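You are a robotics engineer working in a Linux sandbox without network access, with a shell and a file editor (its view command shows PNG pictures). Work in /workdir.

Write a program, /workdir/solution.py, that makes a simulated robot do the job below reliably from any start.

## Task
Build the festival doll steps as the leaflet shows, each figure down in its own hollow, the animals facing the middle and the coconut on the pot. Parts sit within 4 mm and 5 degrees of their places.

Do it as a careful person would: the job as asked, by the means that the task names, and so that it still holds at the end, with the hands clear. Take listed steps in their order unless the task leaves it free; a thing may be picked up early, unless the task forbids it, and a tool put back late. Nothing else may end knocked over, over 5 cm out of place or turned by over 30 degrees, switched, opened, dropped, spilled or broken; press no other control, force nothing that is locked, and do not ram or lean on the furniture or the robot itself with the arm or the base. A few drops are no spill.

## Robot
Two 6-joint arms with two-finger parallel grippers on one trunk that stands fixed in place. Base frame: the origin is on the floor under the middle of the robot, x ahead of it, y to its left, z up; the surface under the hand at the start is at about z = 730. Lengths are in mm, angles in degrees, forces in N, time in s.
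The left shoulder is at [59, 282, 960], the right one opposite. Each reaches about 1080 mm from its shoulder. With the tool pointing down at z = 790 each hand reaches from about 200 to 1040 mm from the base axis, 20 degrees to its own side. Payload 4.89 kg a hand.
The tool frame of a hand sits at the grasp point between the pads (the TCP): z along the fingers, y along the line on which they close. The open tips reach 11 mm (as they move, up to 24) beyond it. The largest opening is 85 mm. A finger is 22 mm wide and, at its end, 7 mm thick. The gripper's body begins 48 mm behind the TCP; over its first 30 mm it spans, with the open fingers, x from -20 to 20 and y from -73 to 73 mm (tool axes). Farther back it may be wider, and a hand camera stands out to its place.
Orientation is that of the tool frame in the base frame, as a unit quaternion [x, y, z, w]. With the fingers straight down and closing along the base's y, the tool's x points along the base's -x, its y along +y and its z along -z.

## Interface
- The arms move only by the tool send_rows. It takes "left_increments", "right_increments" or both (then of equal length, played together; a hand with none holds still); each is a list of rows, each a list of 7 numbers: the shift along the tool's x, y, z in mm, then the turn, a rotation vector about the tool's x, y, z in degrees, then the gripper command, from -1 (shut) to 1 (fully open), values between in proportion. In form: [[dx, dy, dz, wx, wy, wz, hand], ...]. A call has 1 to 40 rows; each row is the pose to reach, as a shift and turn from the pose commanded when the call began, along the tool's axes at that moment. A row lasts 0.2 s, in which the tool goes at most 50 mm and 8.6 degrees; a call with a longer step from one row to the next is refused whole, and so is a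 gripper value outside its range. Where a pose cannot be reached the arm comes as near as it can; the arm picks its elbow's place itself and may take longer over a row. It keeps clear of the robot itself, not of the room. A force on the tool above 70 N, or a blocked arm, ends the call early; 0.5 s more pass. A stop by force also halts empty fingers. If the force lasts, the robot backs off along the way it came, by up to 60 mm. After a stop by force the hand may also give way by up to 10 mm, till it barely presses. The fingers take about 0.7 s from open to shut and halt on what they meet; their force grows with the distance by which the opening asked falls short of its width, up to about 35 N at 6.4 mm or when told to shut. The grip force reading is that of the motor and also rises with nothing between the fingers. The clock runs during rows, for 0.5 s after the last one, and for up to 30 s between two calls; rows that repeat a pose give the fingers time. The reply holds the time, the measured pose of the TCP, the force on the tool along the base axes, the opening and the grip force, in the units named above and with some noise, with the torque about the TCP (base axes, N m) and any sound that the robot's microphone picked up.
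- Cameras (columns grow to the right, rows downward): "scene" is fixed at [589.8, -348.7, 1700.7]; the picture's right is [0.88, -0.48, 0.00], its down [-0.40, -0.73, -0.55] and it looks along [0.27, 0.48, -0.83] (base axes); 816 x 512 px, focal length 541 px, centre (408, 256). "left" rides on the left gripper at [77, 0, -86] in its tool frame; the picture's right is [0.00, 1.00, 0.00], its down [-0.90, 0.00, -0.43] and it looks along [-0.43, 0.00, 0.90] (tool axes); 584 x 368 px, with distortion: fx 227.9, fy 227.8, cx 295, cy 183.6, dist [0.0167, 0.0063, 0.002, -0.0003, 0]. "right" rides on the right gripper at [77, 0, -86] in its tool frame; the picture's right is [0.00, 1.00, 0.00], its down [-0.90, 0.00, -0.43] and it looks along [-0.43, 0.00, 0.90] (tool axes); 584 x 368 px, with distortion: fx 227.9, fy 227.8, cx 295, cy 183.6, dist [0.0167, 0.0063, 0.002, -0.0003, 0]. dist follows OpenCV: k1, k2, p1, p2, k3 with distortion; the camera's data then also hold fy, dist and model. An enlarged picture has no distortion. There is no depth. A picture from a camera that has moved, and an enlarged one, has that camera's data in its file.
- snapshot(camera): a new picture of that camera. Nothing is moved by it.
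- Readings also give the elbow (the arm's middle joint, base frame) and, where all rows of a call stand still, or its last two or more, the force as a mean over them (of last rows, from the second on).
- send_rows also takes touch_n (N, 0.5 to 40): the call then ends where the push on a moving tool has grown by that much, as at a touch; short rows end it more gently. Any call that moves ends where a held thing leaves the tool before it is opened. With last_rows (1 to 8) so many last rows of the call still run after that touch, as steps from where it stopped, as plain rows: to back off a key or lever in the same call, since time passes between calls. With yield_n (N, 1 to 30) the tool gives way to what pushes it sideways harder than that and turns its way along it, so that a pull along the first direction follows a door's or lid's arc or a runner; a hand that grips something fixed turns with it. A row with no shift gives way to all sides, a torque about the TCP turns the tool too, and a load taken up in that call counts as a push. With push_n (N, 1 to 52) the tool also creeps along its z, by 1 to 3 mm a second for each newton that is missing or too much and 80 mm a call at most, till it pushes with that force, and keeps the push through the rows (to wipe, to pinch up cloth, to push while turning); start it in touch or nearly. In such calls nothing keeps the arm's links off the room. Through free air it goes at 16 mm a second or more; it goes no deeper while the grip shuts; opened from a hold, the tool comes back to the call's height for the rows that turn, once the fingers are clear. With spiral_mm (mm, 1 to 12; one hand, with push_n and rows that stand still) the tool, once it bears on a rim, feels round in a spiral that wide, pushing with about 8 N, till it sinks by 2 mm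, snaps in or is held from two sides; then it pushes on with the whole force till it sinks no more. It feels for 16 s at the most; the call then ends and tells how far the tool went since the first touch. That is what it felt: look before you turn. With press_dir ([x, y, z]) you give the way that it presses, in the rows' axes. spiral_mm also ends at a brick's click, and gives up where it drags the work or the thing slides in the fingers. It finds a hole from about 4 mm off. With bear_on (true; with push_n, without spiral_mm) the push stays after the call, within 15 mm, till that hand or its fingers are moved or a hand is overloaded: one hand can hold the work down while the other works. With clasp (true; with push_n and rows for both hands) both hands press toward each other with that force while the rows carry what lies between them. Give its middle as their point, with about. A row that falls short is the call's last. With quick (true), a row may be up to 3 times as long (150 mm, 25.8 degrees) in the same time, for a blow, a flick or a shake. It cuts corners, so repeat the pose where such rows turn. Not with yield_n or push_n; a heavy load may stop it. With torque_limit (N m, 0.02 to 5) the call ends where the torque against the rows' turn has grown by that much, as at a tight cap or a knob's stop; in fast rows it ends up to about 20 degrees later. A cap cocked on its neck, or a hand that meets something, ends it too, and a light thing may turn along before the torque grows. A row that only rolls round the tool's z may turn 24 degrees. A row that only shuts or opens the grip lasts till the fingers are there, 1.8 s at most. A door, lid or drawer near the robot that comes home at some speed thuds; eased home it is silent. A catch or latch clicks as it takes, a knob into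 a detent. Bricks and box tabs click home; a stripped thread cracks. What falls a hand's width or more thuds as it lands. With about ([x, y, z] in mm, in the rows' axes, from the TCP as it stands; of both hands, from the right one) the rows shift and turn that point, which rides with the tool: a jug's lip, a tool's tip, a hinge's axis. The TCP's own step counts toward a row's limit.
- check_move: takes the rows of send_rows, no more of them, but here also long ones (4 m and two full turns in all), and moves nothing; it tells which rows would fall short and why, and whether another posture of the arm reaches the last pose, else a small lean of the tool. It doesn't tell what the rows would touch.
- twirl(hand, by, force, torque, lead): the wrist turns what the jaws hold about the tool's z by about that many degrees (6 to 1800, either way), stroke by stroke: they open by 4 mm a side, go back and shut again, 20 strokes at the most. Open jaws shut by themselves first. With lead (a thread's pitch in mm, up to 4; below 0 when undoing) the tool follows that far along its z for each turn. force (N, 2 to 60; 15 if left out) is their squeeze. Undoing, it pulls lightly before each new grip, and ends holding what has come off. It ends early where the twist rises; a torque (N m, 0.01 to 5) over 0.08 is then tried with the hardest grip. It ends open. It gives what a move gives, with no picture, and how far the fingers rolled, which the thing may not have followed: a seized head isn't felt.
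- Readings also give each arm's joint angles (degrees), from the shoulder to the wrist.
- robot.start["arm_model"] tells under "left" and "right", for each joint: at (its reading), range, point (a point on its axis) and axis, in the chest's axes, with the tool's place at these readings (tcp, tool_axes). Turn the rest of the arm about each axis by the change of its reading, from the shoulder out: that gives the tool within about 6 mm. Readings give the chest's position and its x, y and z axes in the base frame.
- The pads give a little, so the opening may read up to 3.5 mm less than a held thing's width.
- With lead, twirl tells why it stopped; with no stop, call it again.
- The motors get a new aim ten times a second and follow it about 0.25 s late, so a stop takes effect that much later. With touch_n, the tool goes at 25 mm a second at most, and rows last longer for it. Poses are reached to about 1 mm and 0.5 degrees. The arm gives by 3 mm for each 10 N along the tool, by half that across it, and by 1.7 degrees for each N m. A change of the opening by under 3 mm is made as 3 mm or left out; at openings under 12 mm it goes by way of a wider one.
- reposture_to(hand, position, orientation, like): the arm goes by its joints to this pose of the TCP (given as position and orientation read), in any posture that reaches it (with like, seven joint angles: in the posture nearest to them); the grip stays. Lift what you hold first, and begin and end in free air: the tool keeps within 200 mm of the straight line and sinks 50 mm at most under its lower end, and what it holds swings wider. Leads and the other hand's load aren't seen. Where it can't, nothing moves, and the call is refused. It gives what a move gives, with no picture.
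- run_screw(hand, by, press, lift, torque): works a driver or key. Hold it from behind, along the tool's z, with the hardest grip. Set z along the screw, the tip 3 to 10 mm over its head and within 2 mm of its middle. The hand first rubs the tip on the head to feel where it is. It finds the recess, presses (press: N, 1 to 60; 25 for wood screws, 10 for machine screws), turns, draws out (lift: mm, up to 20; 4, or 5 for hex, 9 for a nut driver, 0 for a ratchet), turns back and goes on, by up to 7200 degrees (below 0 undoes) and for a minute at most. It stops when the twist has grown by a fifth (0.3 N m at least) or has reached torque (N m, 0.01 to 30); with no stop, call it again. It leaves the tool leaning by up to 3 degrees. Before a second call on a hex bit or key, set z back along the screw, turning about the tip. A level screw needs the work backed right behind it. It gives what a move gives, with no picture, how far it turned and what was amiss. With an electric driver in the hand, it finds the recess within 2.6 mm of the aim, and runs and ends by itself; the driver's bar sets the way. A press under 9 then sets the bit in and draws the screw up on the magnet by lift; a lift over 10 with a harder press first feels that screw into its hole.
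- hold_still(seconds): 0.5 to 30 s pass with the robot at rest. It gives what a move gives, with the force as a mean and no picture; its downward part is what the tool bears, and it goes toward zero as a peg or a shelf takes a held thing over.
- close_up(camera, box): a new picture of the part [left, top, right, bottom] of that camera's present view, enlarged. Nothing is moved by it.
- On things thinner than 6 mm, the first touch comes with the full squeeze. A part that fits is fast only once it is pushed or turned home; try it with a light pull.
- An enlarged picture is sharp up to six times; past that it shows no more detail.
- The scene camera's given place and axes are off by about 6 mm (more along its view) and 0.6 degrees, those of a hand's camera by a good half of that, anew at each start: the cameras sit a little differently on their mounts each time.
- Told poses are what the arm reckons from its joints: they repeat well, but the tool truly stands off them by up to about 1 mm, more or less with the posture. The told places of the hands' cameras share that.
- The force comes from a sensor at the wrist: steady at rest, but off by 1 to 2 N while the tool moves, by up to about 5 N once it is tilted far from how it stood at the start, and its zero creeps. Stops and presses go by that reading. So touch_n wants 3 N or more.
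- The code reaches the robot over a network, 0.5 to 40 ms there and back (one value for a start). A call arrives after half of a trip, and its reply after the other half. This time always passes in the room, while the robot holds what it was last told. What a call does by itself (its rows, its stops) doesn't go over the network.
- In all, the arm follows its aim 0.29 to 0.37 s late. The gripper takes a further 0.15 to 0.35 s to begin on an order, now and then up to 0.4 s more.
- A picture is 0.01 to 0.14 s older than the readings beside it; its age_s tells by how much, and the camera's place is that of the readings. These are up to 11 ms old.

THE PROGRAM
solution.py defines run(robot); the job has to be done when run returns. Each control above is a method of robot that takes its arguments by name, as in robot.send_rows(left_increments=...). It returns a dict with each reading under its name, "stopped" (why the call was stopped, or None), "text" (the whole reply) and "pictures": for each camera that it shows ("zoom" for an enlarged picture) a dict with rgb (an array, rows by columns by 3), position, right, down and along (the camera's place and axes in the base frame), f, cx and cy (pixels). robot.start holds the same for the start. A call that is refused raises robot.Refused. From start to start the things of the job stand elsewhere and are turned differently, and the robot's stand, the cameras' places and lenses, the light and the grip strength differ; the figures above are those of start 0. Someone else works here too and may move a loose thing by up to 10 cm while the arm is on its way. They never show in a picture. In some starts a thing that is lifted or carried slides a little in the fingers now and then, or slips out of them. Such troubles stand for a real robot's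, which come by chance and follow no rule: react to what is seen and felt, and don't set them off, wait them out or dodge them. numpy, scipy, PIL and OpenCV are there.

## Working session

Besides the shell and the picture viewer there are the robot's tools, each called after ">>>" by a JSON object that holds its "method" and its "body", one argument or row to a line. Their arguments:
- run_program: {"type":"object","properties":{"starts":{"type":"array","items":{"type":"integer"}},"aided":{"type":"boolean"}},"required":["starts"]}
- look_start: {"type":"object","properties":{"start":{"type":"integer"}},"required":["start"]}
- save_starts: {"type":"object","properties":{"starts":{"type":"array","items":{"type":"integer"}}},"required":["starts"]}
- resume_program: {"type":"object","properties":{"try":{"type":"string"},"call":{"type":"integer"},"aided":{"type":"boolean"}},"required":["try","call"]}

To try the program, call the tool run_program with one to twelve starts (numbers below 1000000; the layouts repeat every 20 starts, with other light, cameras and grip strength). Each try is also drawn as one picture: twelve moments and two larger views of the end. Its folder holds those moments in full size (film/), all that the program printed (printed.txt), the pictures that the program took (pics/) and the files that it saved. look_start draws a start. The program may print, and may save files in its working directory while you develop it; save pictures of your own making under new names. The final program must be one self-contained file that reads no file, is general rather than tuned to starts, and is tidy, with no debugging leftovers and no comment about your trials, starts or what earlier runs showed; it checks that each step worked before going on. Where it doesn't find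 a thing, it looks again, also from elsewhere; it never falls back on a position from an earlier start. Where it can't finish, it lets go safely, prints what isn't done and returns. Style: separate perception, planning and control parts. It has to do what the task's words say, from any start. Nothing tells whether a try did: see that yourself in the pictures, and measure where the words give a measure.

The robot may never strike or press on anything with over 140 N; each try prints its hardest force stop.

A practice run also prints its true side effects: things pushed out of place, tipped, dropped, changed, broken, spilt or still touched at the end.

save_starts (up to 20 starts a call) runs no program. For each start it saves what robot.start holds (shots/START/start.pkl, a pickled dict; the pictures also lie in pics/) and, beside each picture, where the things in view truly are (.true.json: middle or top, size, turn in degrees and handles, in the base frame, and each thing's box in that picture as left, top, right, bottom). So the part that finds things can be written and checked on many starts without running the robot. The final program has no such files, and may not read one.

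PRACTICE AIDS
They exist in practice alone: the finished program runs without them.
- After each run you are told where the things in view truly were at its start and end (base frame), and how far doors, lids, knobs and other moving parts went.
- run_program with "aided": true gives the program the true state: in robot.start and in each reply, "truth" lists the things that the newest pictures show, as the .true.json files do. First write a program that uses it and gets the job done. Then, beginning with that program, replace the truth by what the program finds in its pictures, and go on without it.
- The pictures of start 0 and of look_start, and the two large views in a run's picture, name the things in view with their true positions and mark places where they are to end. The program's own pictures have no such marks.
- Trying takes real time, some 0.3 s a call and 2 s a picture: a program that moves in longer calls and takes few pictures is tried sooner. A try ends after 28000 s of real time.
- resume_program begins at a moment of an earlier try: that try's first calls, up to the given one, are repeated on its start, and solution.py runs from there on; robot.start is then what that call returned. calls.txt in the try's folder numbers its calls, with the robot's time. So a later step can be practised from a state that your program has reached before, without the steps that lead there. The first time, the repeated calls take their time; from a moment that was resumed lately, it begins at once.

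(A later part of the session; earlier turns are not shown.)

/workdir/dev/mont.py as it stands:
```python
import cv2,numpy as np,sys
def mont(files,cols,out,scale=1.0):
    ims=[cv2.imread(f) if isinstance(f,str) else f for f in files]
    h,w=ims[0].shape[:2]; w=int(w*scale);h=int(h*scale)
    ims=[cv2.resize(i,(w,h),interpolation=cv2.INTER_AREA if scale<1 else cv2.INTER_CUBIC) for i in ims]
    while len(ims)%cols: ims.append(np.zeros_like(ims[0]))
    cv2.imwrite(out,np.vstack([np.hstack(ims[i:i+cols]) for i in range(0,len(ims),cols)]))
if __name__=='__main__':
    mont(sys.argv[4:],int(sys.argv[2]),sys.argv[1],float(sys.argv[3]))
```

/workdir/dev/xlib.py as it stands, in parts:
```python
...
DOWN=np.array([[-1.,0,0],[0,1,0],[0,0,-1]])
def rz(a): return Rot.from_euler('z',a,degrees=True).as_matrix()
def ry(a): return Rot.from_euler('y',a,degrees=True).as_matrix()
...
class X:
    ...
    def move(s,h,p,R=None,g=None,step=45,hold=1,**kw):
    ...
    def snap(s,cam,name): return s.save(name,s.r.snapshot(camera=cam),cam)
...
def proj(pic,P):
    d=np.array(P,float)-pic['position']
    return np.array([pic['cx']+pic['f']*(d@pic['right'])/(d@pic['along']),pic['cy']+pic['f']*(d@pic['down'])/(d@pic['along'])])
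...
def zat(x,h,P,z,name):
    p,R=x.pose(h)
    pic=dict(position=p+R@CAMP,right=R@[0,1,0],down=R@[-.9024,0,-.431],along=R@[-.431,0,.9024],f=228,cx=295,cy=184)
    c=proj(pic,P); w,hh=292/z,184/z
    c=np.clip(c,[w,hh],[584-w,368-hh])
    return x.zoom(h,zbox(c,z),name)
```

View /workdir/view/a.png

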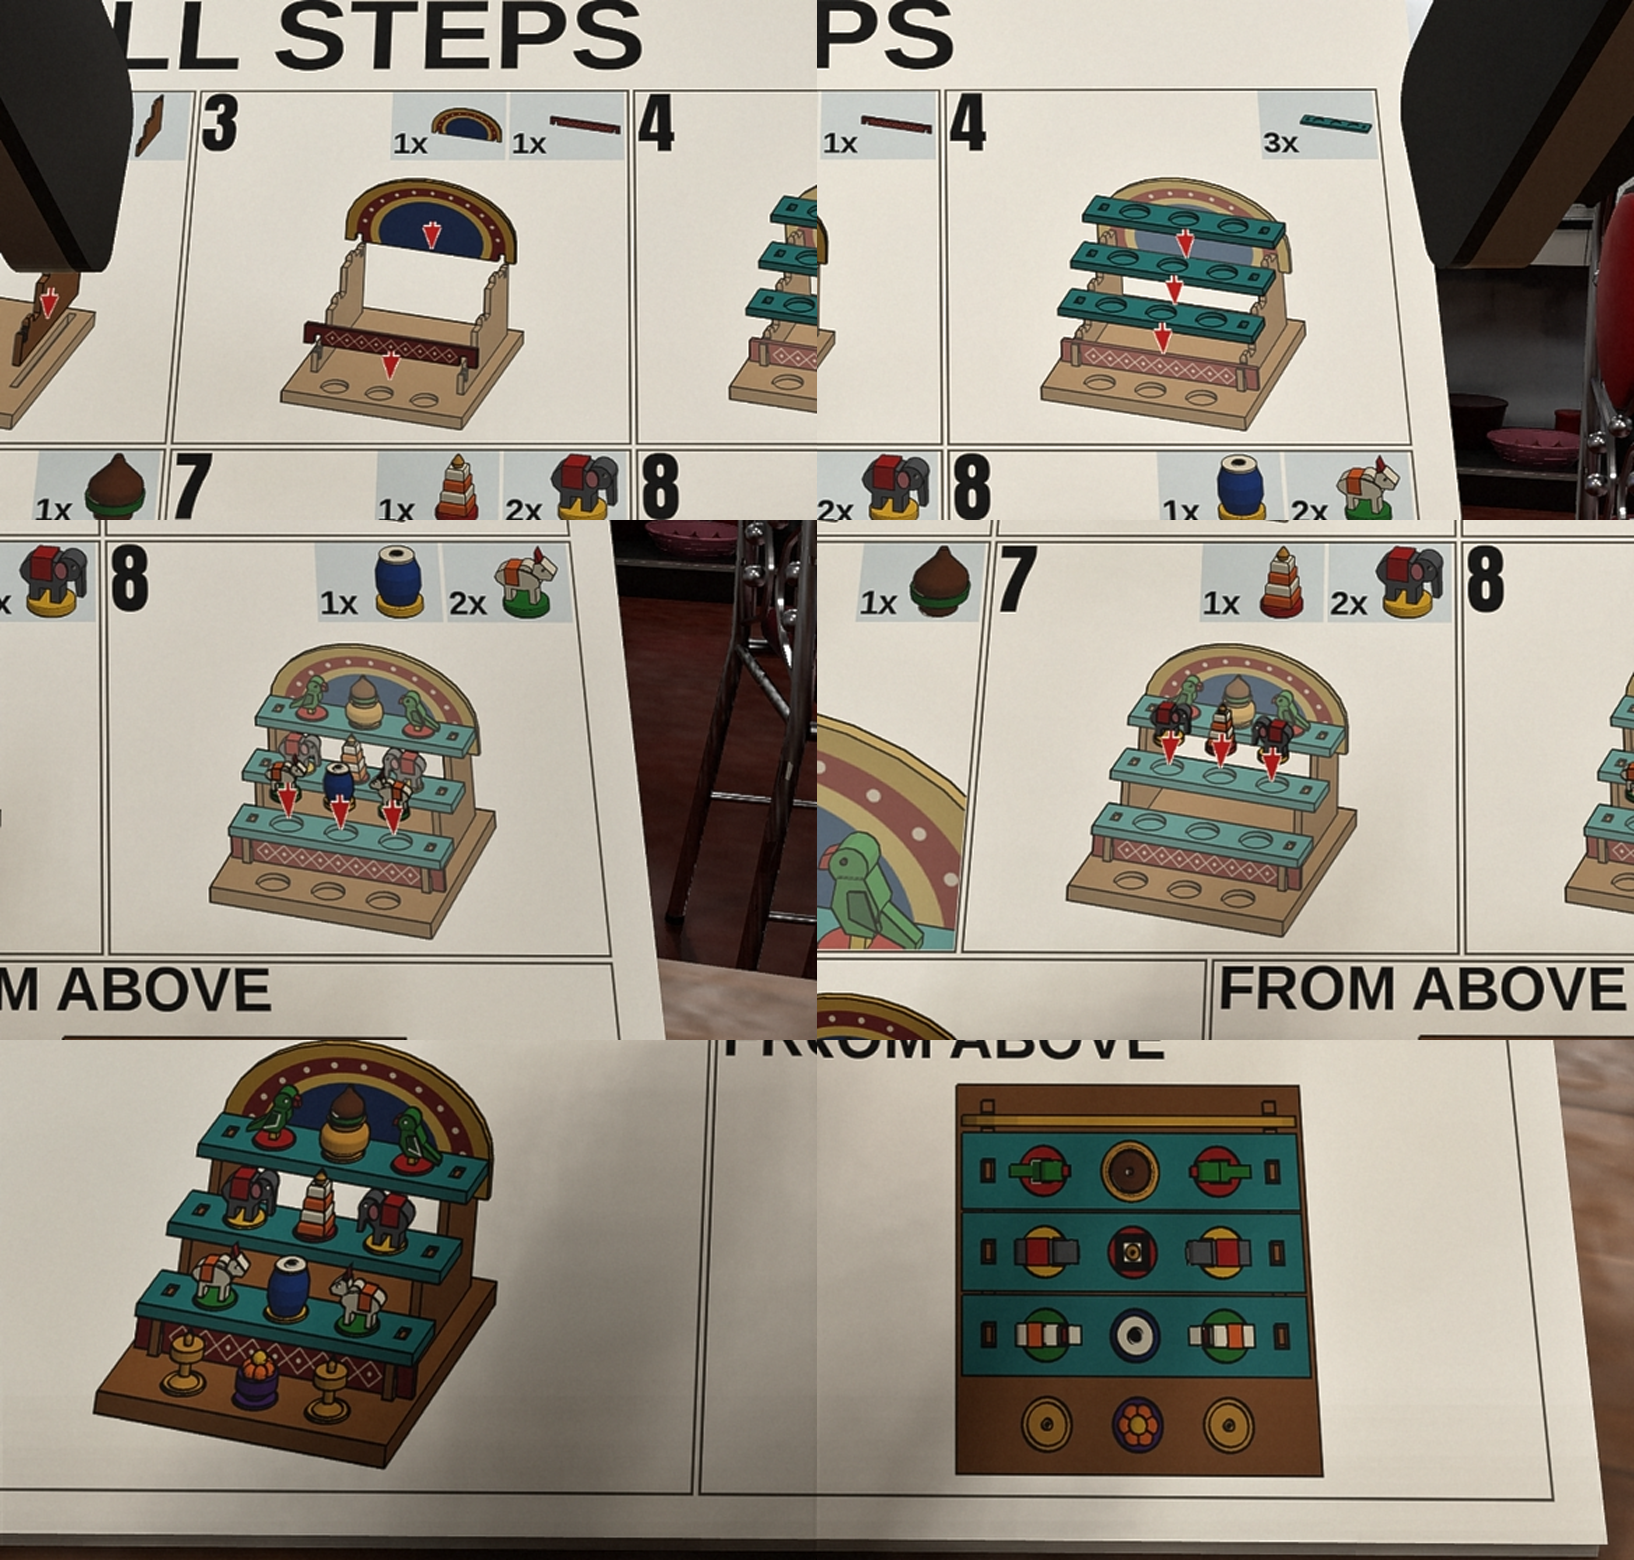

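View /workdir/view/b.png

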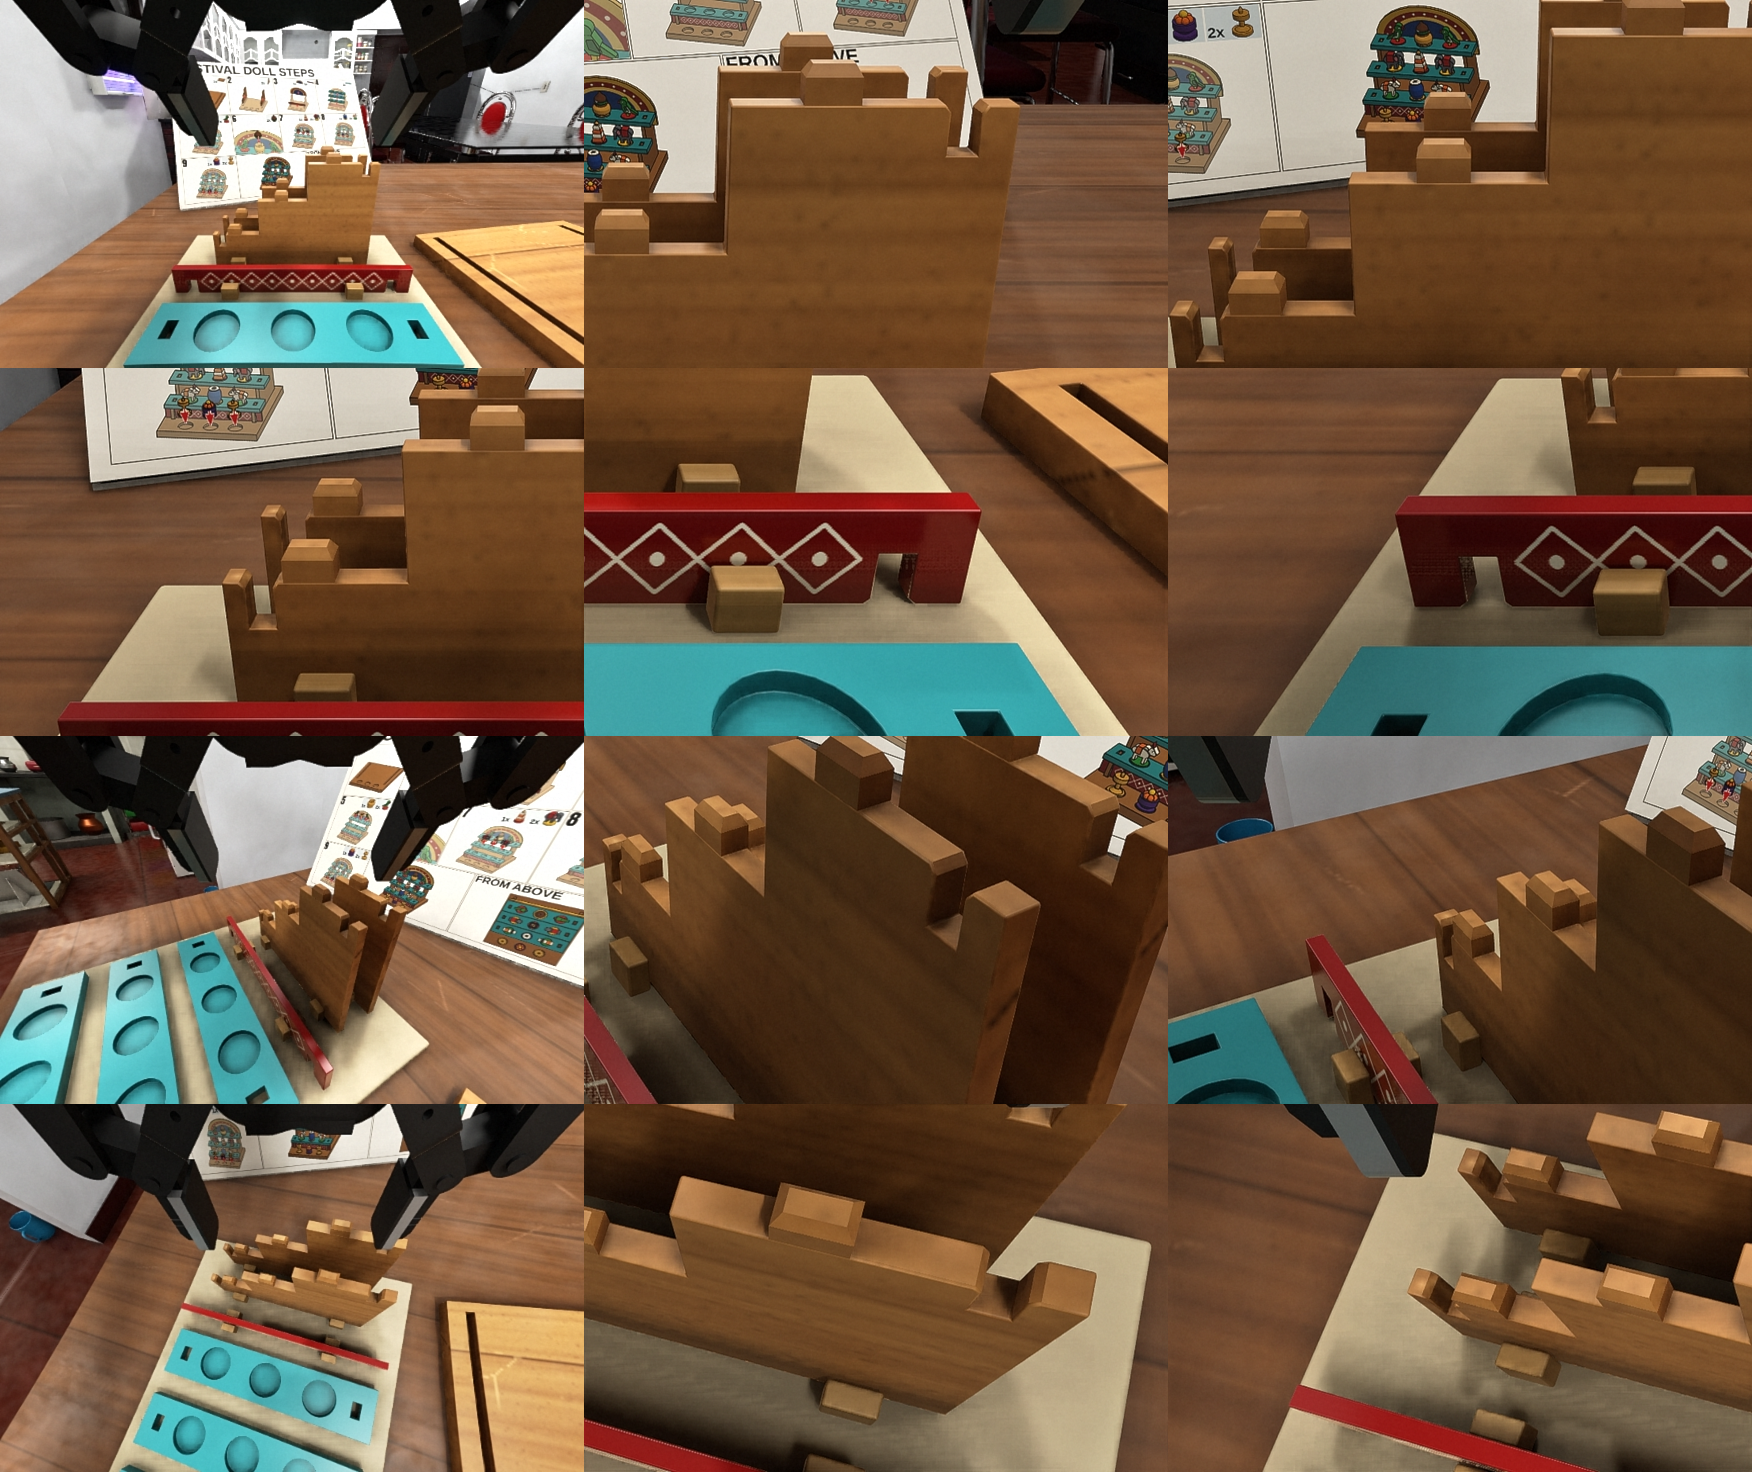

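```bash
cd /workdir; cat > dev/e1.py <<'E'
def run(robot):
    x=X(robot)
    def aim(h,T,d,az,tilt,roll,name,z=1.5):
        R=rz(az)@ry(-tilt)@DOWN@rz(roll)
        p=np.array(T,float)-R[:,2]*d
        x.move(h,p,R,hold=2)
        zat(x,h,p+R@[0,0,d*.7],z,name)
    T=(830,229,748)
    for k,(d,az,tilt,roll) in enumerate([(150,0,0,0),(150,0,0,-80),(150,0,0,-150),(150,0,0,0),(150,0,0,80),(150,0,0,150),(150,0,0,0),(150,0,30,0),(160,-90,25,-90),(160,90,15,90),(100,0,10,0),(230,0,10,0)]):
        aim('left',T,d,az,tilt,roll,f'cl{k}')
    x.move('left',[650,450,1000],DOWN)
    T=(780,-80,748)
    for k,(d,az,tilt,roll) in enumerate([(150,0,0,0),(150,0,0,-80),(150,0,0,-150),(150,0,0,0),(150,0,0,80),(150,0,0,150),(150,0,0,0),(150,0,30,0),(160,-90,15,-90),(160,90,25,90),(100,0,10,0),(230,0,10,0)]):
        aim('right',T,d,az,tilt,roll,f'cr{k}')
    F=dict(eleA=(708,24),drum=(708,-36),lampA=(707,-96),pot=(706,-156),coco=(705,-216),parA=(793,22),cowA=(794,-98),lampB=(791,-158),eleB=(788,-218),bask=(884,21),tower=(883,-39),parB=(880,-99),cowB=(879,-159))
    for k,(p,az,tilt) in enumerate([((690,-60,850),0,35),((690,-190,850),0,35),((790,-160,850),90,40),((720,-170,850),90,40),((860,-150,870),80,45),((800,30,860),45,45),((800,-30,880),0,0),((790,-160,880),0,0),((880,-70,890),0,5)]):
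        x.move('right',p,rz(az)@ry(-tilt)@DOWN,hold=2)
        pic=x.snap('right',f'f{k}')
        for n,q in F.items():
            P=np.array([*q,765.]); c=proj(pic,P); d=(P-pic['position'])@pic['along']
            if 50<d<260 and 60<c[0]<524 and 20<c[1]<250:
                zat(x,'right',P,min(6,d/45),f'f{k}_{n}')
    x.move('right',[600,-150,1000],DOWN)
    x.move('right',[560,-20,1000],rz(90)@ry(-70)@DOWN)
    for k,(yaw,g) in enumerate([(90,1),(90,-.2),(90,-1),(0,-1)]):
        x.move('left',[560,200,1000],rz(yaw)@DOWN,g=g,hold=6)
        zat(x,'right',(560,200,1060),1.5,f'grip{k}')
E
cat dev/xlib.py dev/e1.py > solution.py
```

```text
(no output)
```

>>> {"method": "run_program", "body": {
  "starts": [2],
  "aided": true
}}

```text
start 2: the program ran to its end; ended at 112 s after 152 calls; force stops 0; side effects: none; picture: runs/006_start2/film.png
truly, at the start (base frame, mm): grooved stand base middle [855.0, 229.0, 739.0], turned -80.0 degrees; stepped side middle [906.0, 537.0, 805.0], turned -90.0 degrees; stepped side middle [945.0, 537.0, 805.0], turned -90.0 degrees; patterned apron middle [867.0, 537.0, 752.0], turned -90.0 degrees; painted arch middle [972.0, -101.0, 795.0], turned -91.0 degrees; stand tread middle [669.0, 536.0, 743.0], turned -90.0 degrees; stand tread middle [743.0, 536.0, 743.0], turned -90.0 degrees; stand tread middle [817.0, 536.0, 743.0], turned -90.0 degrees; toy parrot middle [880.0, -99.0, 764.0], turned -1.0 degrees; toy pot middle [706.0, -156.0, 756.0], turned -91.0 degrees; toy parrot middle [793.0, 22.0, 764.0], turned -1.0 degrees; toy elephant middle [788.0, -218.0, 761.0], turned 179.0 degrees; toy tower middle [883.0, -39.0, 767.0], turned -91.0 degrees; toy elephant middle [708.0, 24.0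, 761.0], turned 179.0 degrees; toy cow middle [794.0, -98.0, 765.0], turned -1.0 degrees; toy drum middle [708.0, -36.0, 761.0], turned -91.0 degrees
truly, at the end (base frame, mm): grooved stand base middle [855.0, 229.0, 739.0], turned -80.0 degrees; stepped side middle [906.0, 537.0, 805.0], turned -90.0 degrees; stepped side middle [945.0, 537.0, 805.0], turned -90.0 degrees; patterned apron middle [867.0, 537.0, 752.0], turned -90.0 degrees; painted arch middle [972.0, -101.0, 795.0], turned -91.0 degrees; stand tread middle [669.0, 536.0, 743.0], turned -90.0 degrees; stand tread middle [743.0, 536.0, 743.0], turned -90.0 degrees; stand tread middle [817.0, 536.0, 743.0], turned -90.0 degrees; toy parrot middle [880.0, -99.0, 764.0], turned -1.0 degrees; toy pot middle [706.0, -156.0, 756.0], turned -91.0 degrees; toy parrot middle [793.0, 22.0, 764.0], turned -1.0 degrees; toy elephant middle [788.0, -218.0, 761.0], turned 179.0 degrees; toy tower middle [883.0, -39.0, 767.0], turned -91.0 degrees; toy elephant middle [708.0, 24.0, 761.0], turned 179.0 degrees; toy cow middle [794.0, -98.0, 765.0], turned -1.0 degrees; toy drum middle [708.0, -36.0, 761.0], turned -91.0 degrees
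-80.0, 878.1] [0.5, -0.4, 0.5] 85.2 None [20.6, 34.2, 0.0, 99.6, 162.3, 100.1, 17.8] []
right -> [780.  -38.6 902.5] at [779.9, -38.1, 902.4] [0.3, -0.6, -0.5] 85.2 None [22.5, 55.1, 0.0, 43.1, 92.2, 103.8, 23.3] []
right -> [ 780.  -147.6  893. ] at [780.0, -147.9, 893.6] [-1.2, 0.8, 0.5] 85.2 None [2.8, 40.4, 0.0, 75.7, 117.5, 65.0, 3.1] []
right -> [762.6 -80.  846.5] at [763.0, -79.5, 846.9] [0.2, -0.9, 0.2] 85.2 None [16.9, 43.9, 0.0, 76.4, 129.8, 92.9, 16.4] []
right -> [740.1 -80.  974.5] at [739.8, -79.8, 974.6] [0.0, -0.1, -0.8] 85.2 None [17.4, 34.0, 0.0, 73.2, 116.7, 93.0, 16.9] []
right -> [690. -60. 850.] at [689.9, -59.9, 849.9] [0.4, -0.4, 0.3] 85.2 None [23.5, 37.6, 0.0, 102.6, 172.8, 103.0, 19.5] []
right -> [ 690. -190.  850.] at [689.9, -190.2, 849.8] [0.1, 0.0, -0.1] 85.2 None [10.7, 32.3, 0.0, 114.2, 180.8, 95.9, 8.7] []
right -> [ 790. -160.  850.] at [789.7, -159.5, 850.0] [-1.4, 0.4, 1.0] 85.2 None [-2.4, 45.2, 0.0, 79.2, 122.4, 49.8, -93.1] []
right -> [ 720. -170.  850.] at [720.1, -169.6, 850.2] [-1.0, 1.2, 1.3] 85.2 None [-3.5, 37.4, 0.0, 93.8, 128.2, 49.9, -94.5] []
right -> [ 860. -150.  870.] at [859.9, -149.4, 869.9] [-1.8, 0.4, 1.1] 85.2 None [-2.4, 50.8, 0.0, 69.9, 128.2, 45.5, -79.2] []
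right -> [800.  30. 860.] at [799.7, 30.2, 860.5] [-0.4, -0.2, 1.2] 85.2 None [16.9, 50.1, 0.0, 82.8, 174.0, 70.3, -20.8] []
right -> [800. -30. 880.] at [800.1, -30.3, 880.1] [0.2, 0.5, 0.0] 85.2 None [18.6, 54.1, 0.0, 48.8, 102.7, 90.0, 18.5] []
right -> [ 790. -160.  880.] at [790.2, -159.9, 880.0] [0.0, 0.2, -0.3] 85.2 None [9.7, 44.5, 0.0, 66.5, 110.9, 90.0, 9.5] []
right -> [880. -70. 890.] at [879.6, -69.8, 890.2] [-0.5, -0.2, -0.3] 85.2 None [14.8, 61.3, 0.0, 34.7, 100.7, 91.3, 14.7] []
right -> [ 600. -150. 1000.] at [599.7, -150.2, 999.8] [-0.2, -0.2, -0.2] 85.2 None [13.7, 15.9, 0.0, 93.0, 109.0, 89.8, 13.5] []
right -> [ 560.  -20. 1000.] at [560.9, -20.2, 1000.6] [-2.4, 0.8, 1.9] 85.2 None [4.3, 21.3, 0.0, 117.2, 150.8, 20.5, -76.8] []
left -> [ 560.  200. 1000.] at [559.9, 200.2, 1000.0] [0.1, 0.5, -0.1] 85.2 None [9.7, 8.6, 0.0, 102.0, 110.5, 90.3, 99.7] []
left -> [ 560.  200. 1000.] at [559.9, 200.2, 1000.0] [0.0, 0.3, 0.0] 33.6 None [9.7, 8.6, 0.0, 102.0, 110.5, 90.3, 99.7] []
left -> [ 560.  200. 1000.] at [559.9, 200.2, 1000.0] [0.1, 0.7, 0.2] 0.0 None [9.7, 8.6, 0.0, 102.0, 110.5, 90.3, 99.7] []
left -> [ 560.  200. 1000.] at [559.8, 200.0, 1000.1] [-0.3, -0.1, 0.5] 0.0 None [9.6, 8.5, 0.0, 102.2, 110.7, 90.1, 9.6] []
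```

```bash
cd /workdir; ls runs/006_start2/f*.png | xargs -n1 basename | tr '\n' ' '; python3 - <<'E'
import sys; sys.path.insert(0,'dev')
from mont import *
import glob
R='runs/006_start2/'
def f(n,crop=True):
    i=cv2.imread(R+n+'.png')[::-1,::-1][:368]
    i=np.ascontiguousarray(i[:,112:472] if crop else i)
    cv2.putText(i,n,(3,15),0,.5,(0,255,255),1); return i
ns=[g.split('/')[-1][:-4] for k in (0,1,2,3,4,5) for g in sorted(glob.glob(R+f'f{k}_*.png'))]
print(len(ns))
mont([f(n) for n in ns],8,'view/a.png',.68)
mont([f(f'grip{k}',False) for k in range(4)],2,'view/b.png',1.2)
E
```

```text
f0.png f0_coco.png f0_cowA.png f0_drum.png f0_eleA.png f0_eleB.png f0_lampA.png f0_lampB.png f0_parA.png f0_pot.png f1.png f1_coco.png f1_cowA.png f1_drum.png f1_eleB.png f1_lampA.png f1_lampB.png f1_parA.png f1_pot.png f2.png f2_cowA.png f2_cowB.png f2_drum.png f2_lampA.png f2_lampB.png f2_parB.png f2_pot.png f2_tower.png f3.png f3_coco.png f3_cowA.png f3_cowB.png f3_eleB.png f3_lampA.png f3_lampB.png f3_parB.png f3_pot.png f4.png f4_cowA.png f4_cowB.png f4_drum.png f4_lampA.png f4_lampB.png f4_parB.png f4_tower.png f5.png f5_bask.png f5_parA.png f5_tower.png f6.png f6_bask.png f6_cowA.png f6_cowB.png f6_drum.png f6_eleA.png f6_eleB.png f6_lampA.png f6_lampB.png f6_parA.png f6_parB.png f6_pot.png f6_tower.png f7.png f7_bask.png f7_coco.png f7_cowA.png f7_cowB.png f7_drum.png f7_eleB.png f7_lampA.png f7_lampB.png f7_parA.png f7_parB.png f7_pot.png f7_tower.png f8.png f8_bask.png f8_cowA.png f8_cowB.png f8_eleB.png f8_lampB.png f8_parA.png f8_parB.png f8_tower.png film.png 43
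```

View /workdir/view/a.png

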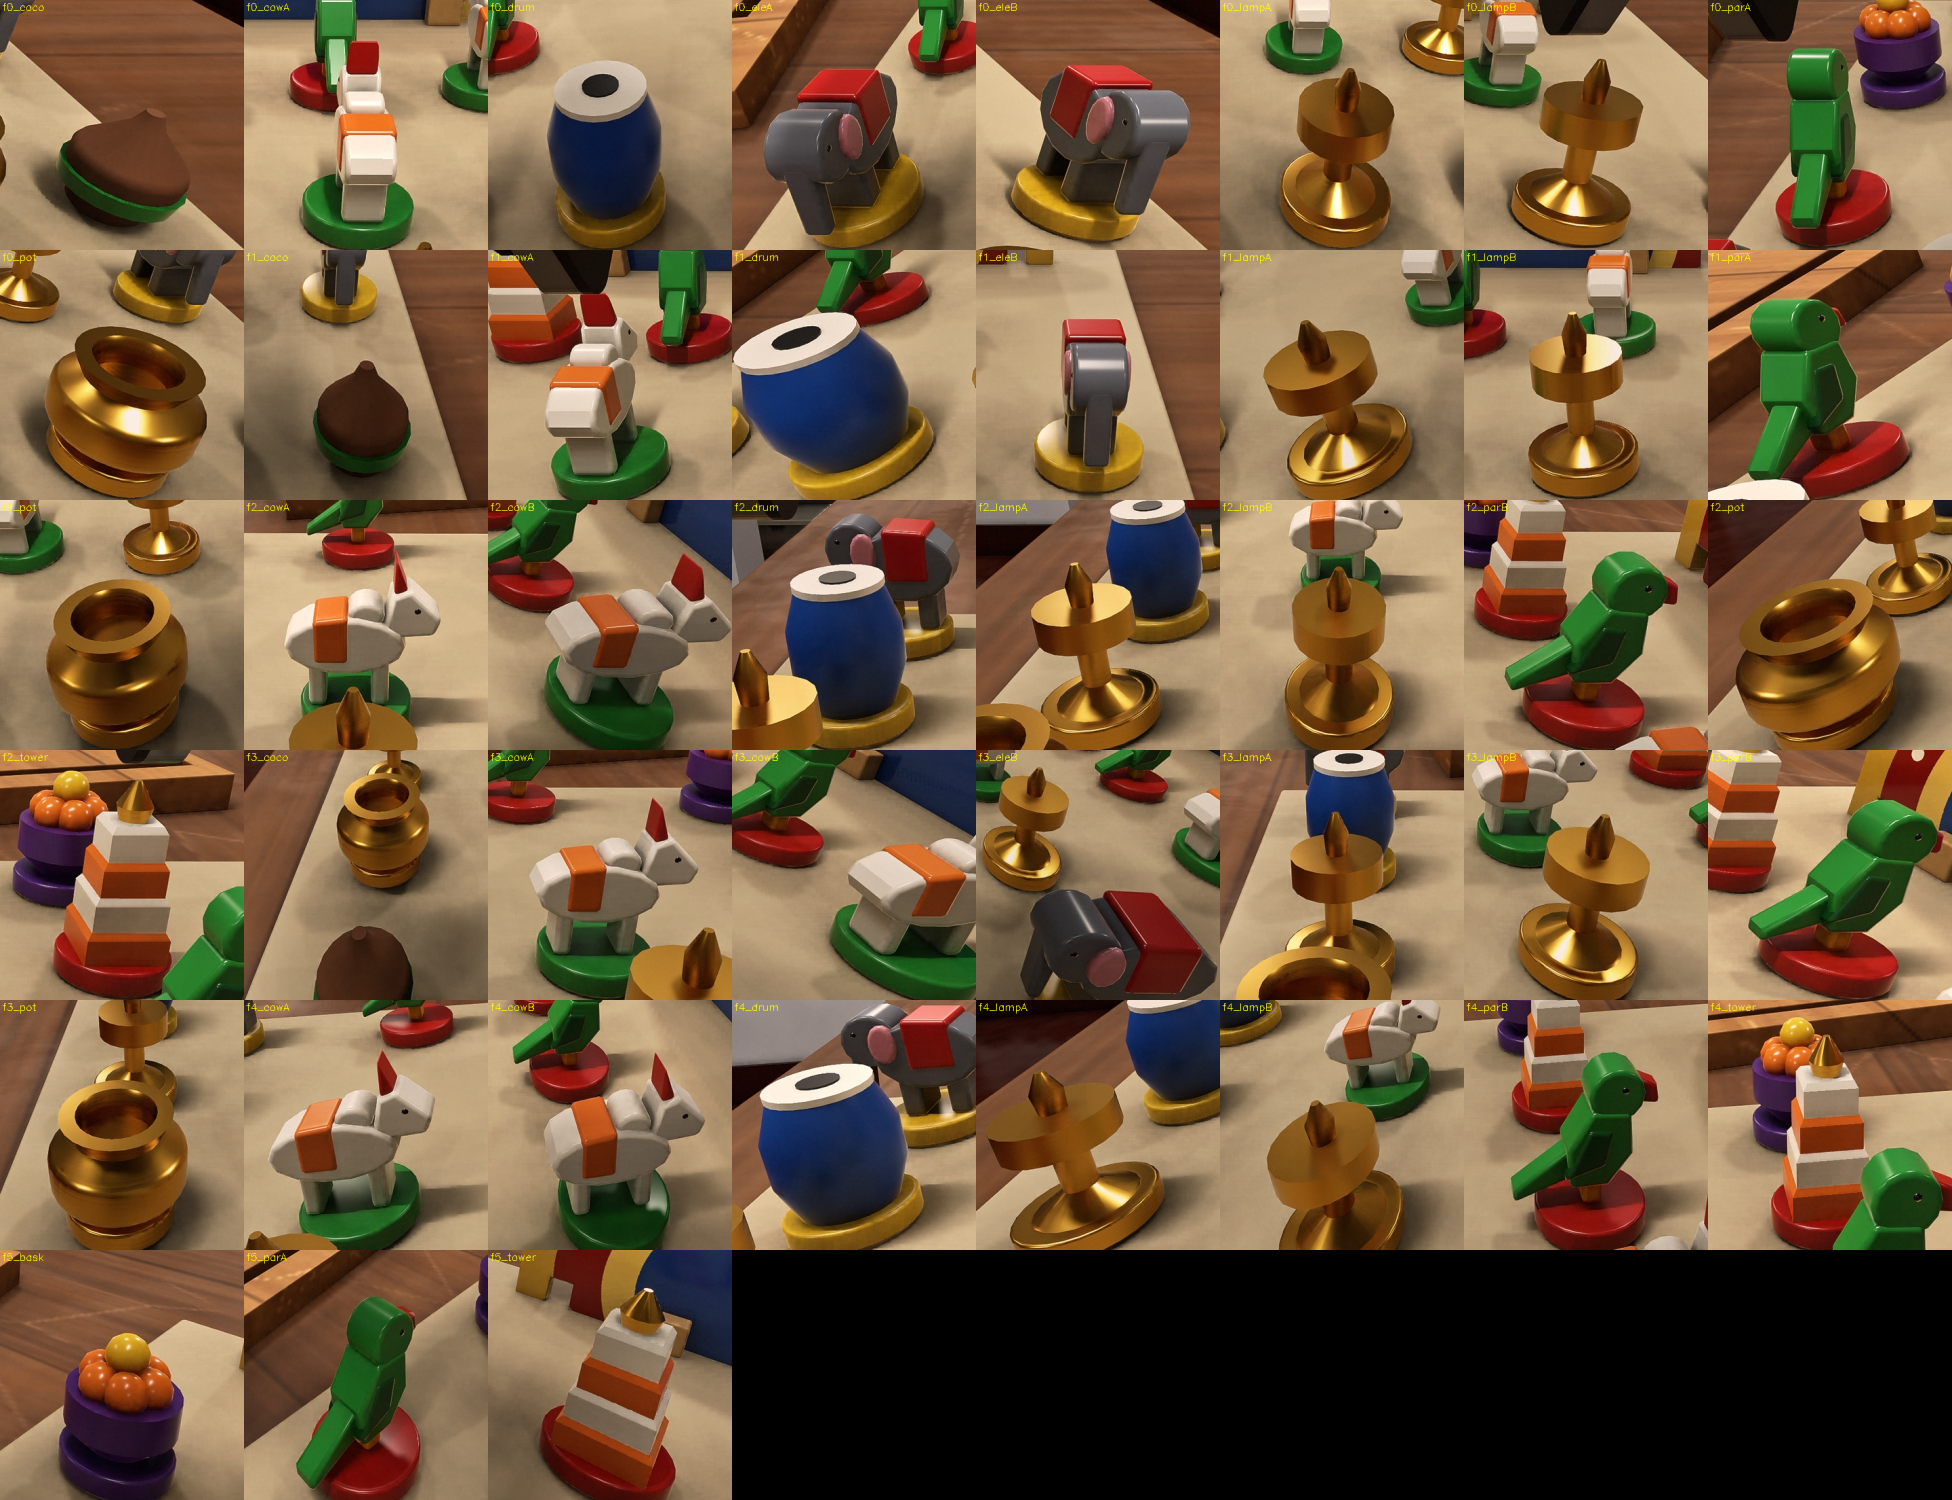

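View /workdir/view/b.png

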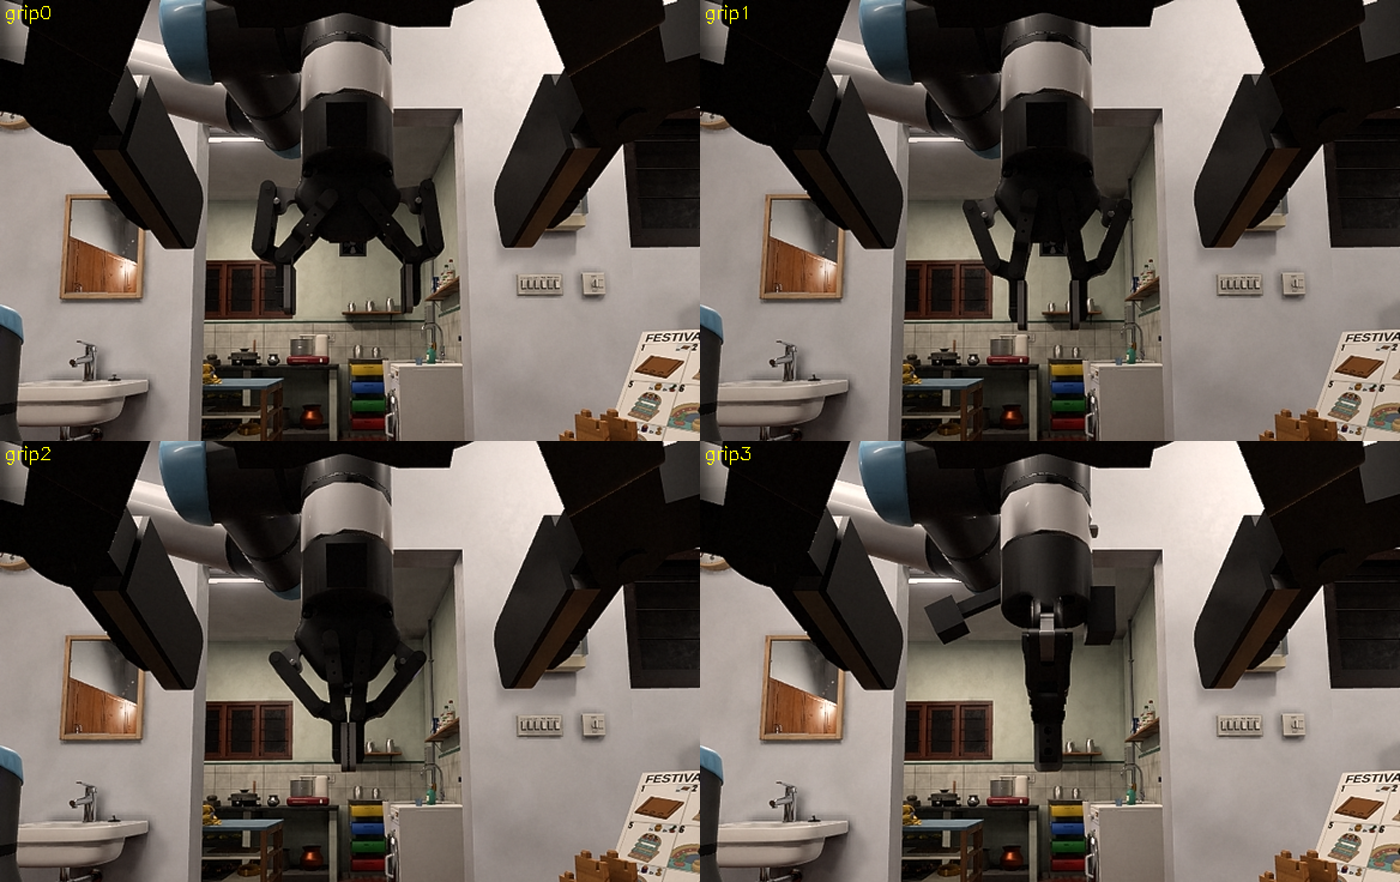

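```bash
cd /workdir; cat > dev/ba.py <<'E'
import pickle,numpy as np,cv2,sys,itertools
from scipy.spatial.transform import Rotation as Rot
from scipy.optimize import least_squares
def load(f): return pickle.load(open(f,'rb'))
def cam(p,m,e=None):
    R=np.array([p['right'],p['down'],p['along']]).T; u,_,v=np.linalg.svd(R); R=u@v
    t=np.array(p['position'],float)+R@m[:3]; R=R@Rot.from_rotvec(m[3:6],degrees=True).as_matrix()
    if e is not None: t=t+e[:3]; R=Rot.from_rotvec(e[3:],degrees=True).as_matrix()@R
    return R,t
def rays(p,uv,R,o=0.):
    d=np.c_[(uv[:,0]-p['cx']+o)/p['f'],(uv[:,1]-p['cy']+o)/p['f'],np.ones(len(uv))]@R.T
    return d/np.linalg.norm(d,axis=1,keepdims=True)
if __name__=='__main__':
  for pre in('cl','cr'):
    P=[load(f'runs/006_start2/{pre}{k}.pkl') for k in range(12)]
    sift=cv2.SIFT_create(contrastThreshold=.01,enable_precise_upscale=True); F=[sift.detectAndCompute(cv2.cvtColor(p['rgb'],cv2.COLOR_RGB2GRAY),None) for p in P]
    M=[]
    def res(m,i,j,a,b,E=None,o=0):
        (Ri,ti),(Rj,tj)=cam(P[i],m,None if E is None else E[i]),cam(P[j],m,None if E is None else E[j])
        da,db=rays(P[i],a,Ri,o),rays(P[j],b,Rj,o); n=np.cross(da,db); s=np.linalg.norm(n,axis=1); n/=s[:,None]
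        z=ti[2]+da[:,2]*np.einsum('ij,ij->i',np.cross(tj-ti,db),n)/s
        return n@(tj-ti),z
    for i,j in itertools.combinations(range(12),2):
        mm=[m for m,n in cv2.BFMatcher().knnMatch(F[i][1],F[j][1],k=2) if m.distance<.7*n.distance]
        a=np.array([F[i][0][m.queryIdx].pt for m in mm]);b=np.array([F[j][0][m.trainIdx].pt for m in mm])
        if len(mm)<5 or np.linalg.norm(P[i]['position']-P[j]['position'])<20: continue
        r,z=res(np.zeros(6),i,j,a,b); ok=(abs(r)<12)&(z>700)&(z<790)
        if ok.sum()>5: M.append((i,j,a[ok],b[ok]))
    f=lambda m:np.concatenate([res(m,*q)[0] for q in M])
    s=least_squares(f,np.zeros(6),loss='cauchy',f_scale=1);s=least_squares(f,s.x,loss='cauchy',f_scale=.2)
    print(pre,np.round(s.x,3),len(s.fun),np.median(abs(s.fun)))
    g=lambda v:np.r_[np.concatenate([res(v[:6],*q,v[6:].reshape(12,6))[0] for q in M]),(v[6:].reshape(12,6)/[.3,.3,.3,.05,.05,.05]).ravel()*.1]
    s2=least_squares(g,np.r_[s.x,np.zeros(72)],loss='soft_l1',f_scale=.1,max_nfev=25)
    print(np.round(s2.x[:6],3),np.median(abs(s2.fun)));print(np.round(s2.x[6:].reshape(12,6),2))
    z=np.concatenate([res(s2.x[:6],*q,s2.x[6:].reshape(12,6))[1] for q in M]);h,e=np.histogram(z,np.arange(725,755,.5));print([(float(a),int(b)) for a,b in zip(e,h) if b>len(z)/60])
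E
time python3 dev/ba.py
```

```text
cl [ 2.829 -0.97  -5.249 -0.245  0.285  0.21 ] 5438 0.23486033827994163
[ -0.32   30.316 115.133  -0.23    0.301   0.144] 0.0001220201098883378
[[-6.610e+00  2.300e-01  5.200e-01 -0.000e+00  0.000e+00  0.000e+00]
 [-7.140e+00 -9.000e-02 -6.000e-02  0.000e+00 -0.000e+00  0.000e+00]
 [-6.810e+00 -2.900e-01 -1.400e-01  0.000e+00  0.000e+00 -0.000e+00]
 [-6.940e+00  4.500e-01 -2.900e-01 -0.000e+00 -0.000e+00 -0.000e+00]
 [-6.390e+00  1.800e-01 -3.100e-01 -0.000e+00 -0.000e+00 -0.000e+00]
 [-6.320e+00  4.000e-02  6.000e-02 -0.000e+00 -0.000e+00  0.000e+00]
 [-6.770e+00  2.600e-01  1.800e-01 -0.000e+00  0.000e+00 -0.000e+00]
 [ 6.527e+01 -1.100e-01  1.940e+01  0.000e+00 -1.300e-01  0.000e+00]
 [-6.250e+00 -6.524e+01  4.280e+00 -2.200e-01  0.000e+00 -0.000e+00]
 [-6.660e+00  4.043e+01 -4.620e+00  0.000e+00 -0.000e+00  0.000e+00]
 [ 9.660e+00 -7.100e-01  5.116e+01 -2.000e-02  0.000e+00 -0.000e+00]
 [ 3.241e+01 -8.000e-02 -7.637e+01  0.000e+00  0.000e+00  0.000e+00]]
[]
cr [-1.022  1.949  4.158 -0.422 -0.041  0.302] 706 0.34680279154304283
[  0.263  15.726 116.244  -0.363  -0.276   0.216] 0.0654247370854103
[[-1.110e+00 -2.500e-01  3.100e-01 -1.000e-02 -0.000e+00  0.000e+00]
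 [-3.300e-01 -2.500e-01  4.000e-02 -1.000e-02  1.200e-01 -2.000e-02]
 [ 9.000e-02  1.300e-01 -2.500e-01  3.000e-02 -1.000e-02 -0.000e+00]
 [-1.460e+00  2.700e-01  2.000e-02 -3.000e-02  1.000e-02 -3.000e-02]
 [-1.000e-01 -4.600e-01 -3.300e-01 -0.000e+00  1.000e-02  1.000e-02]
 [-8.300e-01  1.900e-01 -4.500e-01 -1.000e-02 -1.000e-02 -2.000e-02]
 [-1.860e+00  0.000e+00 -1.000e-01 -1.000e-02  7.000e-02  2.000e-02]
 [ 4.603e+01  2.200e-01  1.202e+01  2.000e-02 -1.800e-01  2.000e-02]
 [-1.680e+00 -2.708e+01 -4.680e+00 -1.000e-02  1.000e-02  0.000e+00]
 [-1.380e+00  4.410e+01  8.300e-01  2.000e-02 -1.000e-02  4.000e-02]
 [ 7.640e+00 -2.300e-01  4.119e+01  0.000e+00 -1.200e-01 -6.000e-02]
 [ 2.687e+01 -3.000e-02 -6.333e+01  1.000e-02 -1.000e-02  2.000e-02]]
[]
real	1m51.457s
user	2m1.873s
sys	0m0.648s
```

```bash
cd /workdir; cat > dev/rect.py <<'E'
import sys; sys.path.insert(0,'dev')
from ba import *
ML=np.array([2.829,-0.97,-5.249,-0.245,0.285,0.21]);MR=np.array([-1.022,1.949,4.158,-0.422,-0.041,0.302])
def rect(files,m,O,U,V,ur,vr,s=4,grid=10,blend=False):
    u=np.arange(ur[0],ur[1],1/s);v=np.arange(vr[1],vr[0],-1/s)
    W=np.array(O,float)+u[None,:,None]*np.array(U,float)+v[:,None,None]*np.array(V,float)
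    out=np.zeros(W.shape,np.float32);n=np.zeros(W.shape[:2])
    for f in files:
        p=load(f) if isinstance(f,str) else f;R,t=cam(p,m);c=(W-t)@R
        x=(p['cx']+p['f']*c[...,0]/c[...,2]).astype('f4');y=(p['cy']+p['f']*c[...,1]/c[...,2]).astype('f4')
        ok=(x>0)&(y>0)&(x<p['rgb'].shape[1]-1)&(y<p['rgb'].shape[0]-1)
        im=cv2.remap(p['rgb'],x,y,cv2.INTER_CUBIC)
        if blend: out[ok]+=im[ok];n+=ok
        else: out[ok]=im[ok];n[ok]=1
    out=(255*(out/np.maximum(n,1)[...,None]/255)**.75).astype('u1')[...,::-1].copy()
    g=out.copy()
    for a in range(int(np.ceil(ur[0]/grid))*grid,int(ur[1]),grid):
        X=int(round((a-ur[0])*s));cv2.line(g,(X,0),(X,9999),(255,255,0),1);cv2.putText(out,str(a),(X+1,10),0,.33,(0,255,0),1);cv2.putText(g,str(a),(X+1,10),0,.33,(0,255,0),1)
    for a in range(int(np.ceil(vr[0]/grid))*grid,int(vr[1]),grid):
        Y=int(round((vr[1]-a)*s));cv2.line(g,(0,Y),(9999,Y),(255,255,0),1);cv2.putText(out,str(a),(1,Y-1),0,.33,(0,255,0),1);cv2.putText(g,str(a),(1,Y-1),0,.33,(0,255,0),1)
    return cv2.addWeighted(out,.7,g,.3,0)
E
python3 - <<'E'
import sys; sys.path.insert(0,'dev')
from rect import *
R='runs/005_start2/'
a=rect([R+f'side0_{j}.pkl' for j in (4,3,2,1,0)],ML,(902,537,738),(0,-1,0),(0,0,1),(-100,100),(-5,140),s=6)
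b=rect([R+f'side0_{j}.pkl' for j in (4,3)],ML,(863.5,537,738),(0,-1,0),(0,0,1),(-125,125),(-5,35),s=4.8)
c=rect([R+f'tread_{j}.pkl' for j in (0,2,1)],ML,(743,536,749),(0,-1,0),(1,0,0),(-125,125),(-30,30),s=4.8)
cv2.imwrite('view/a.png',np.vstack([a,b,c]))
a=np.radians(10);U=np.array([np.sin(a),-np.cos(a),0]);V=np.array([np.cos(a),np.sin(a),0])
b=rect([f'runs/006_start2/cl{k}.pkl' for k in (11,)],ML,(855,229,748),U,V,(-130,130),(-130,130),s=4)
a=np.radians(-1);U=np.array([np.sin(a),-np.cos(a),0]);V=np.array([np.cos(a),np.sin(a),0])
c=rect([R+f'arch0_{j}.pkl' for j in (0,2,1)],MR,np.array([972,-101,738])-3.5*V,U,(0,0,1),(-130,130),(-5,120),s=4)
cv2.imwrite('view/b.png',np.vstack([b,c]))
E
```

```text
(no output)
```

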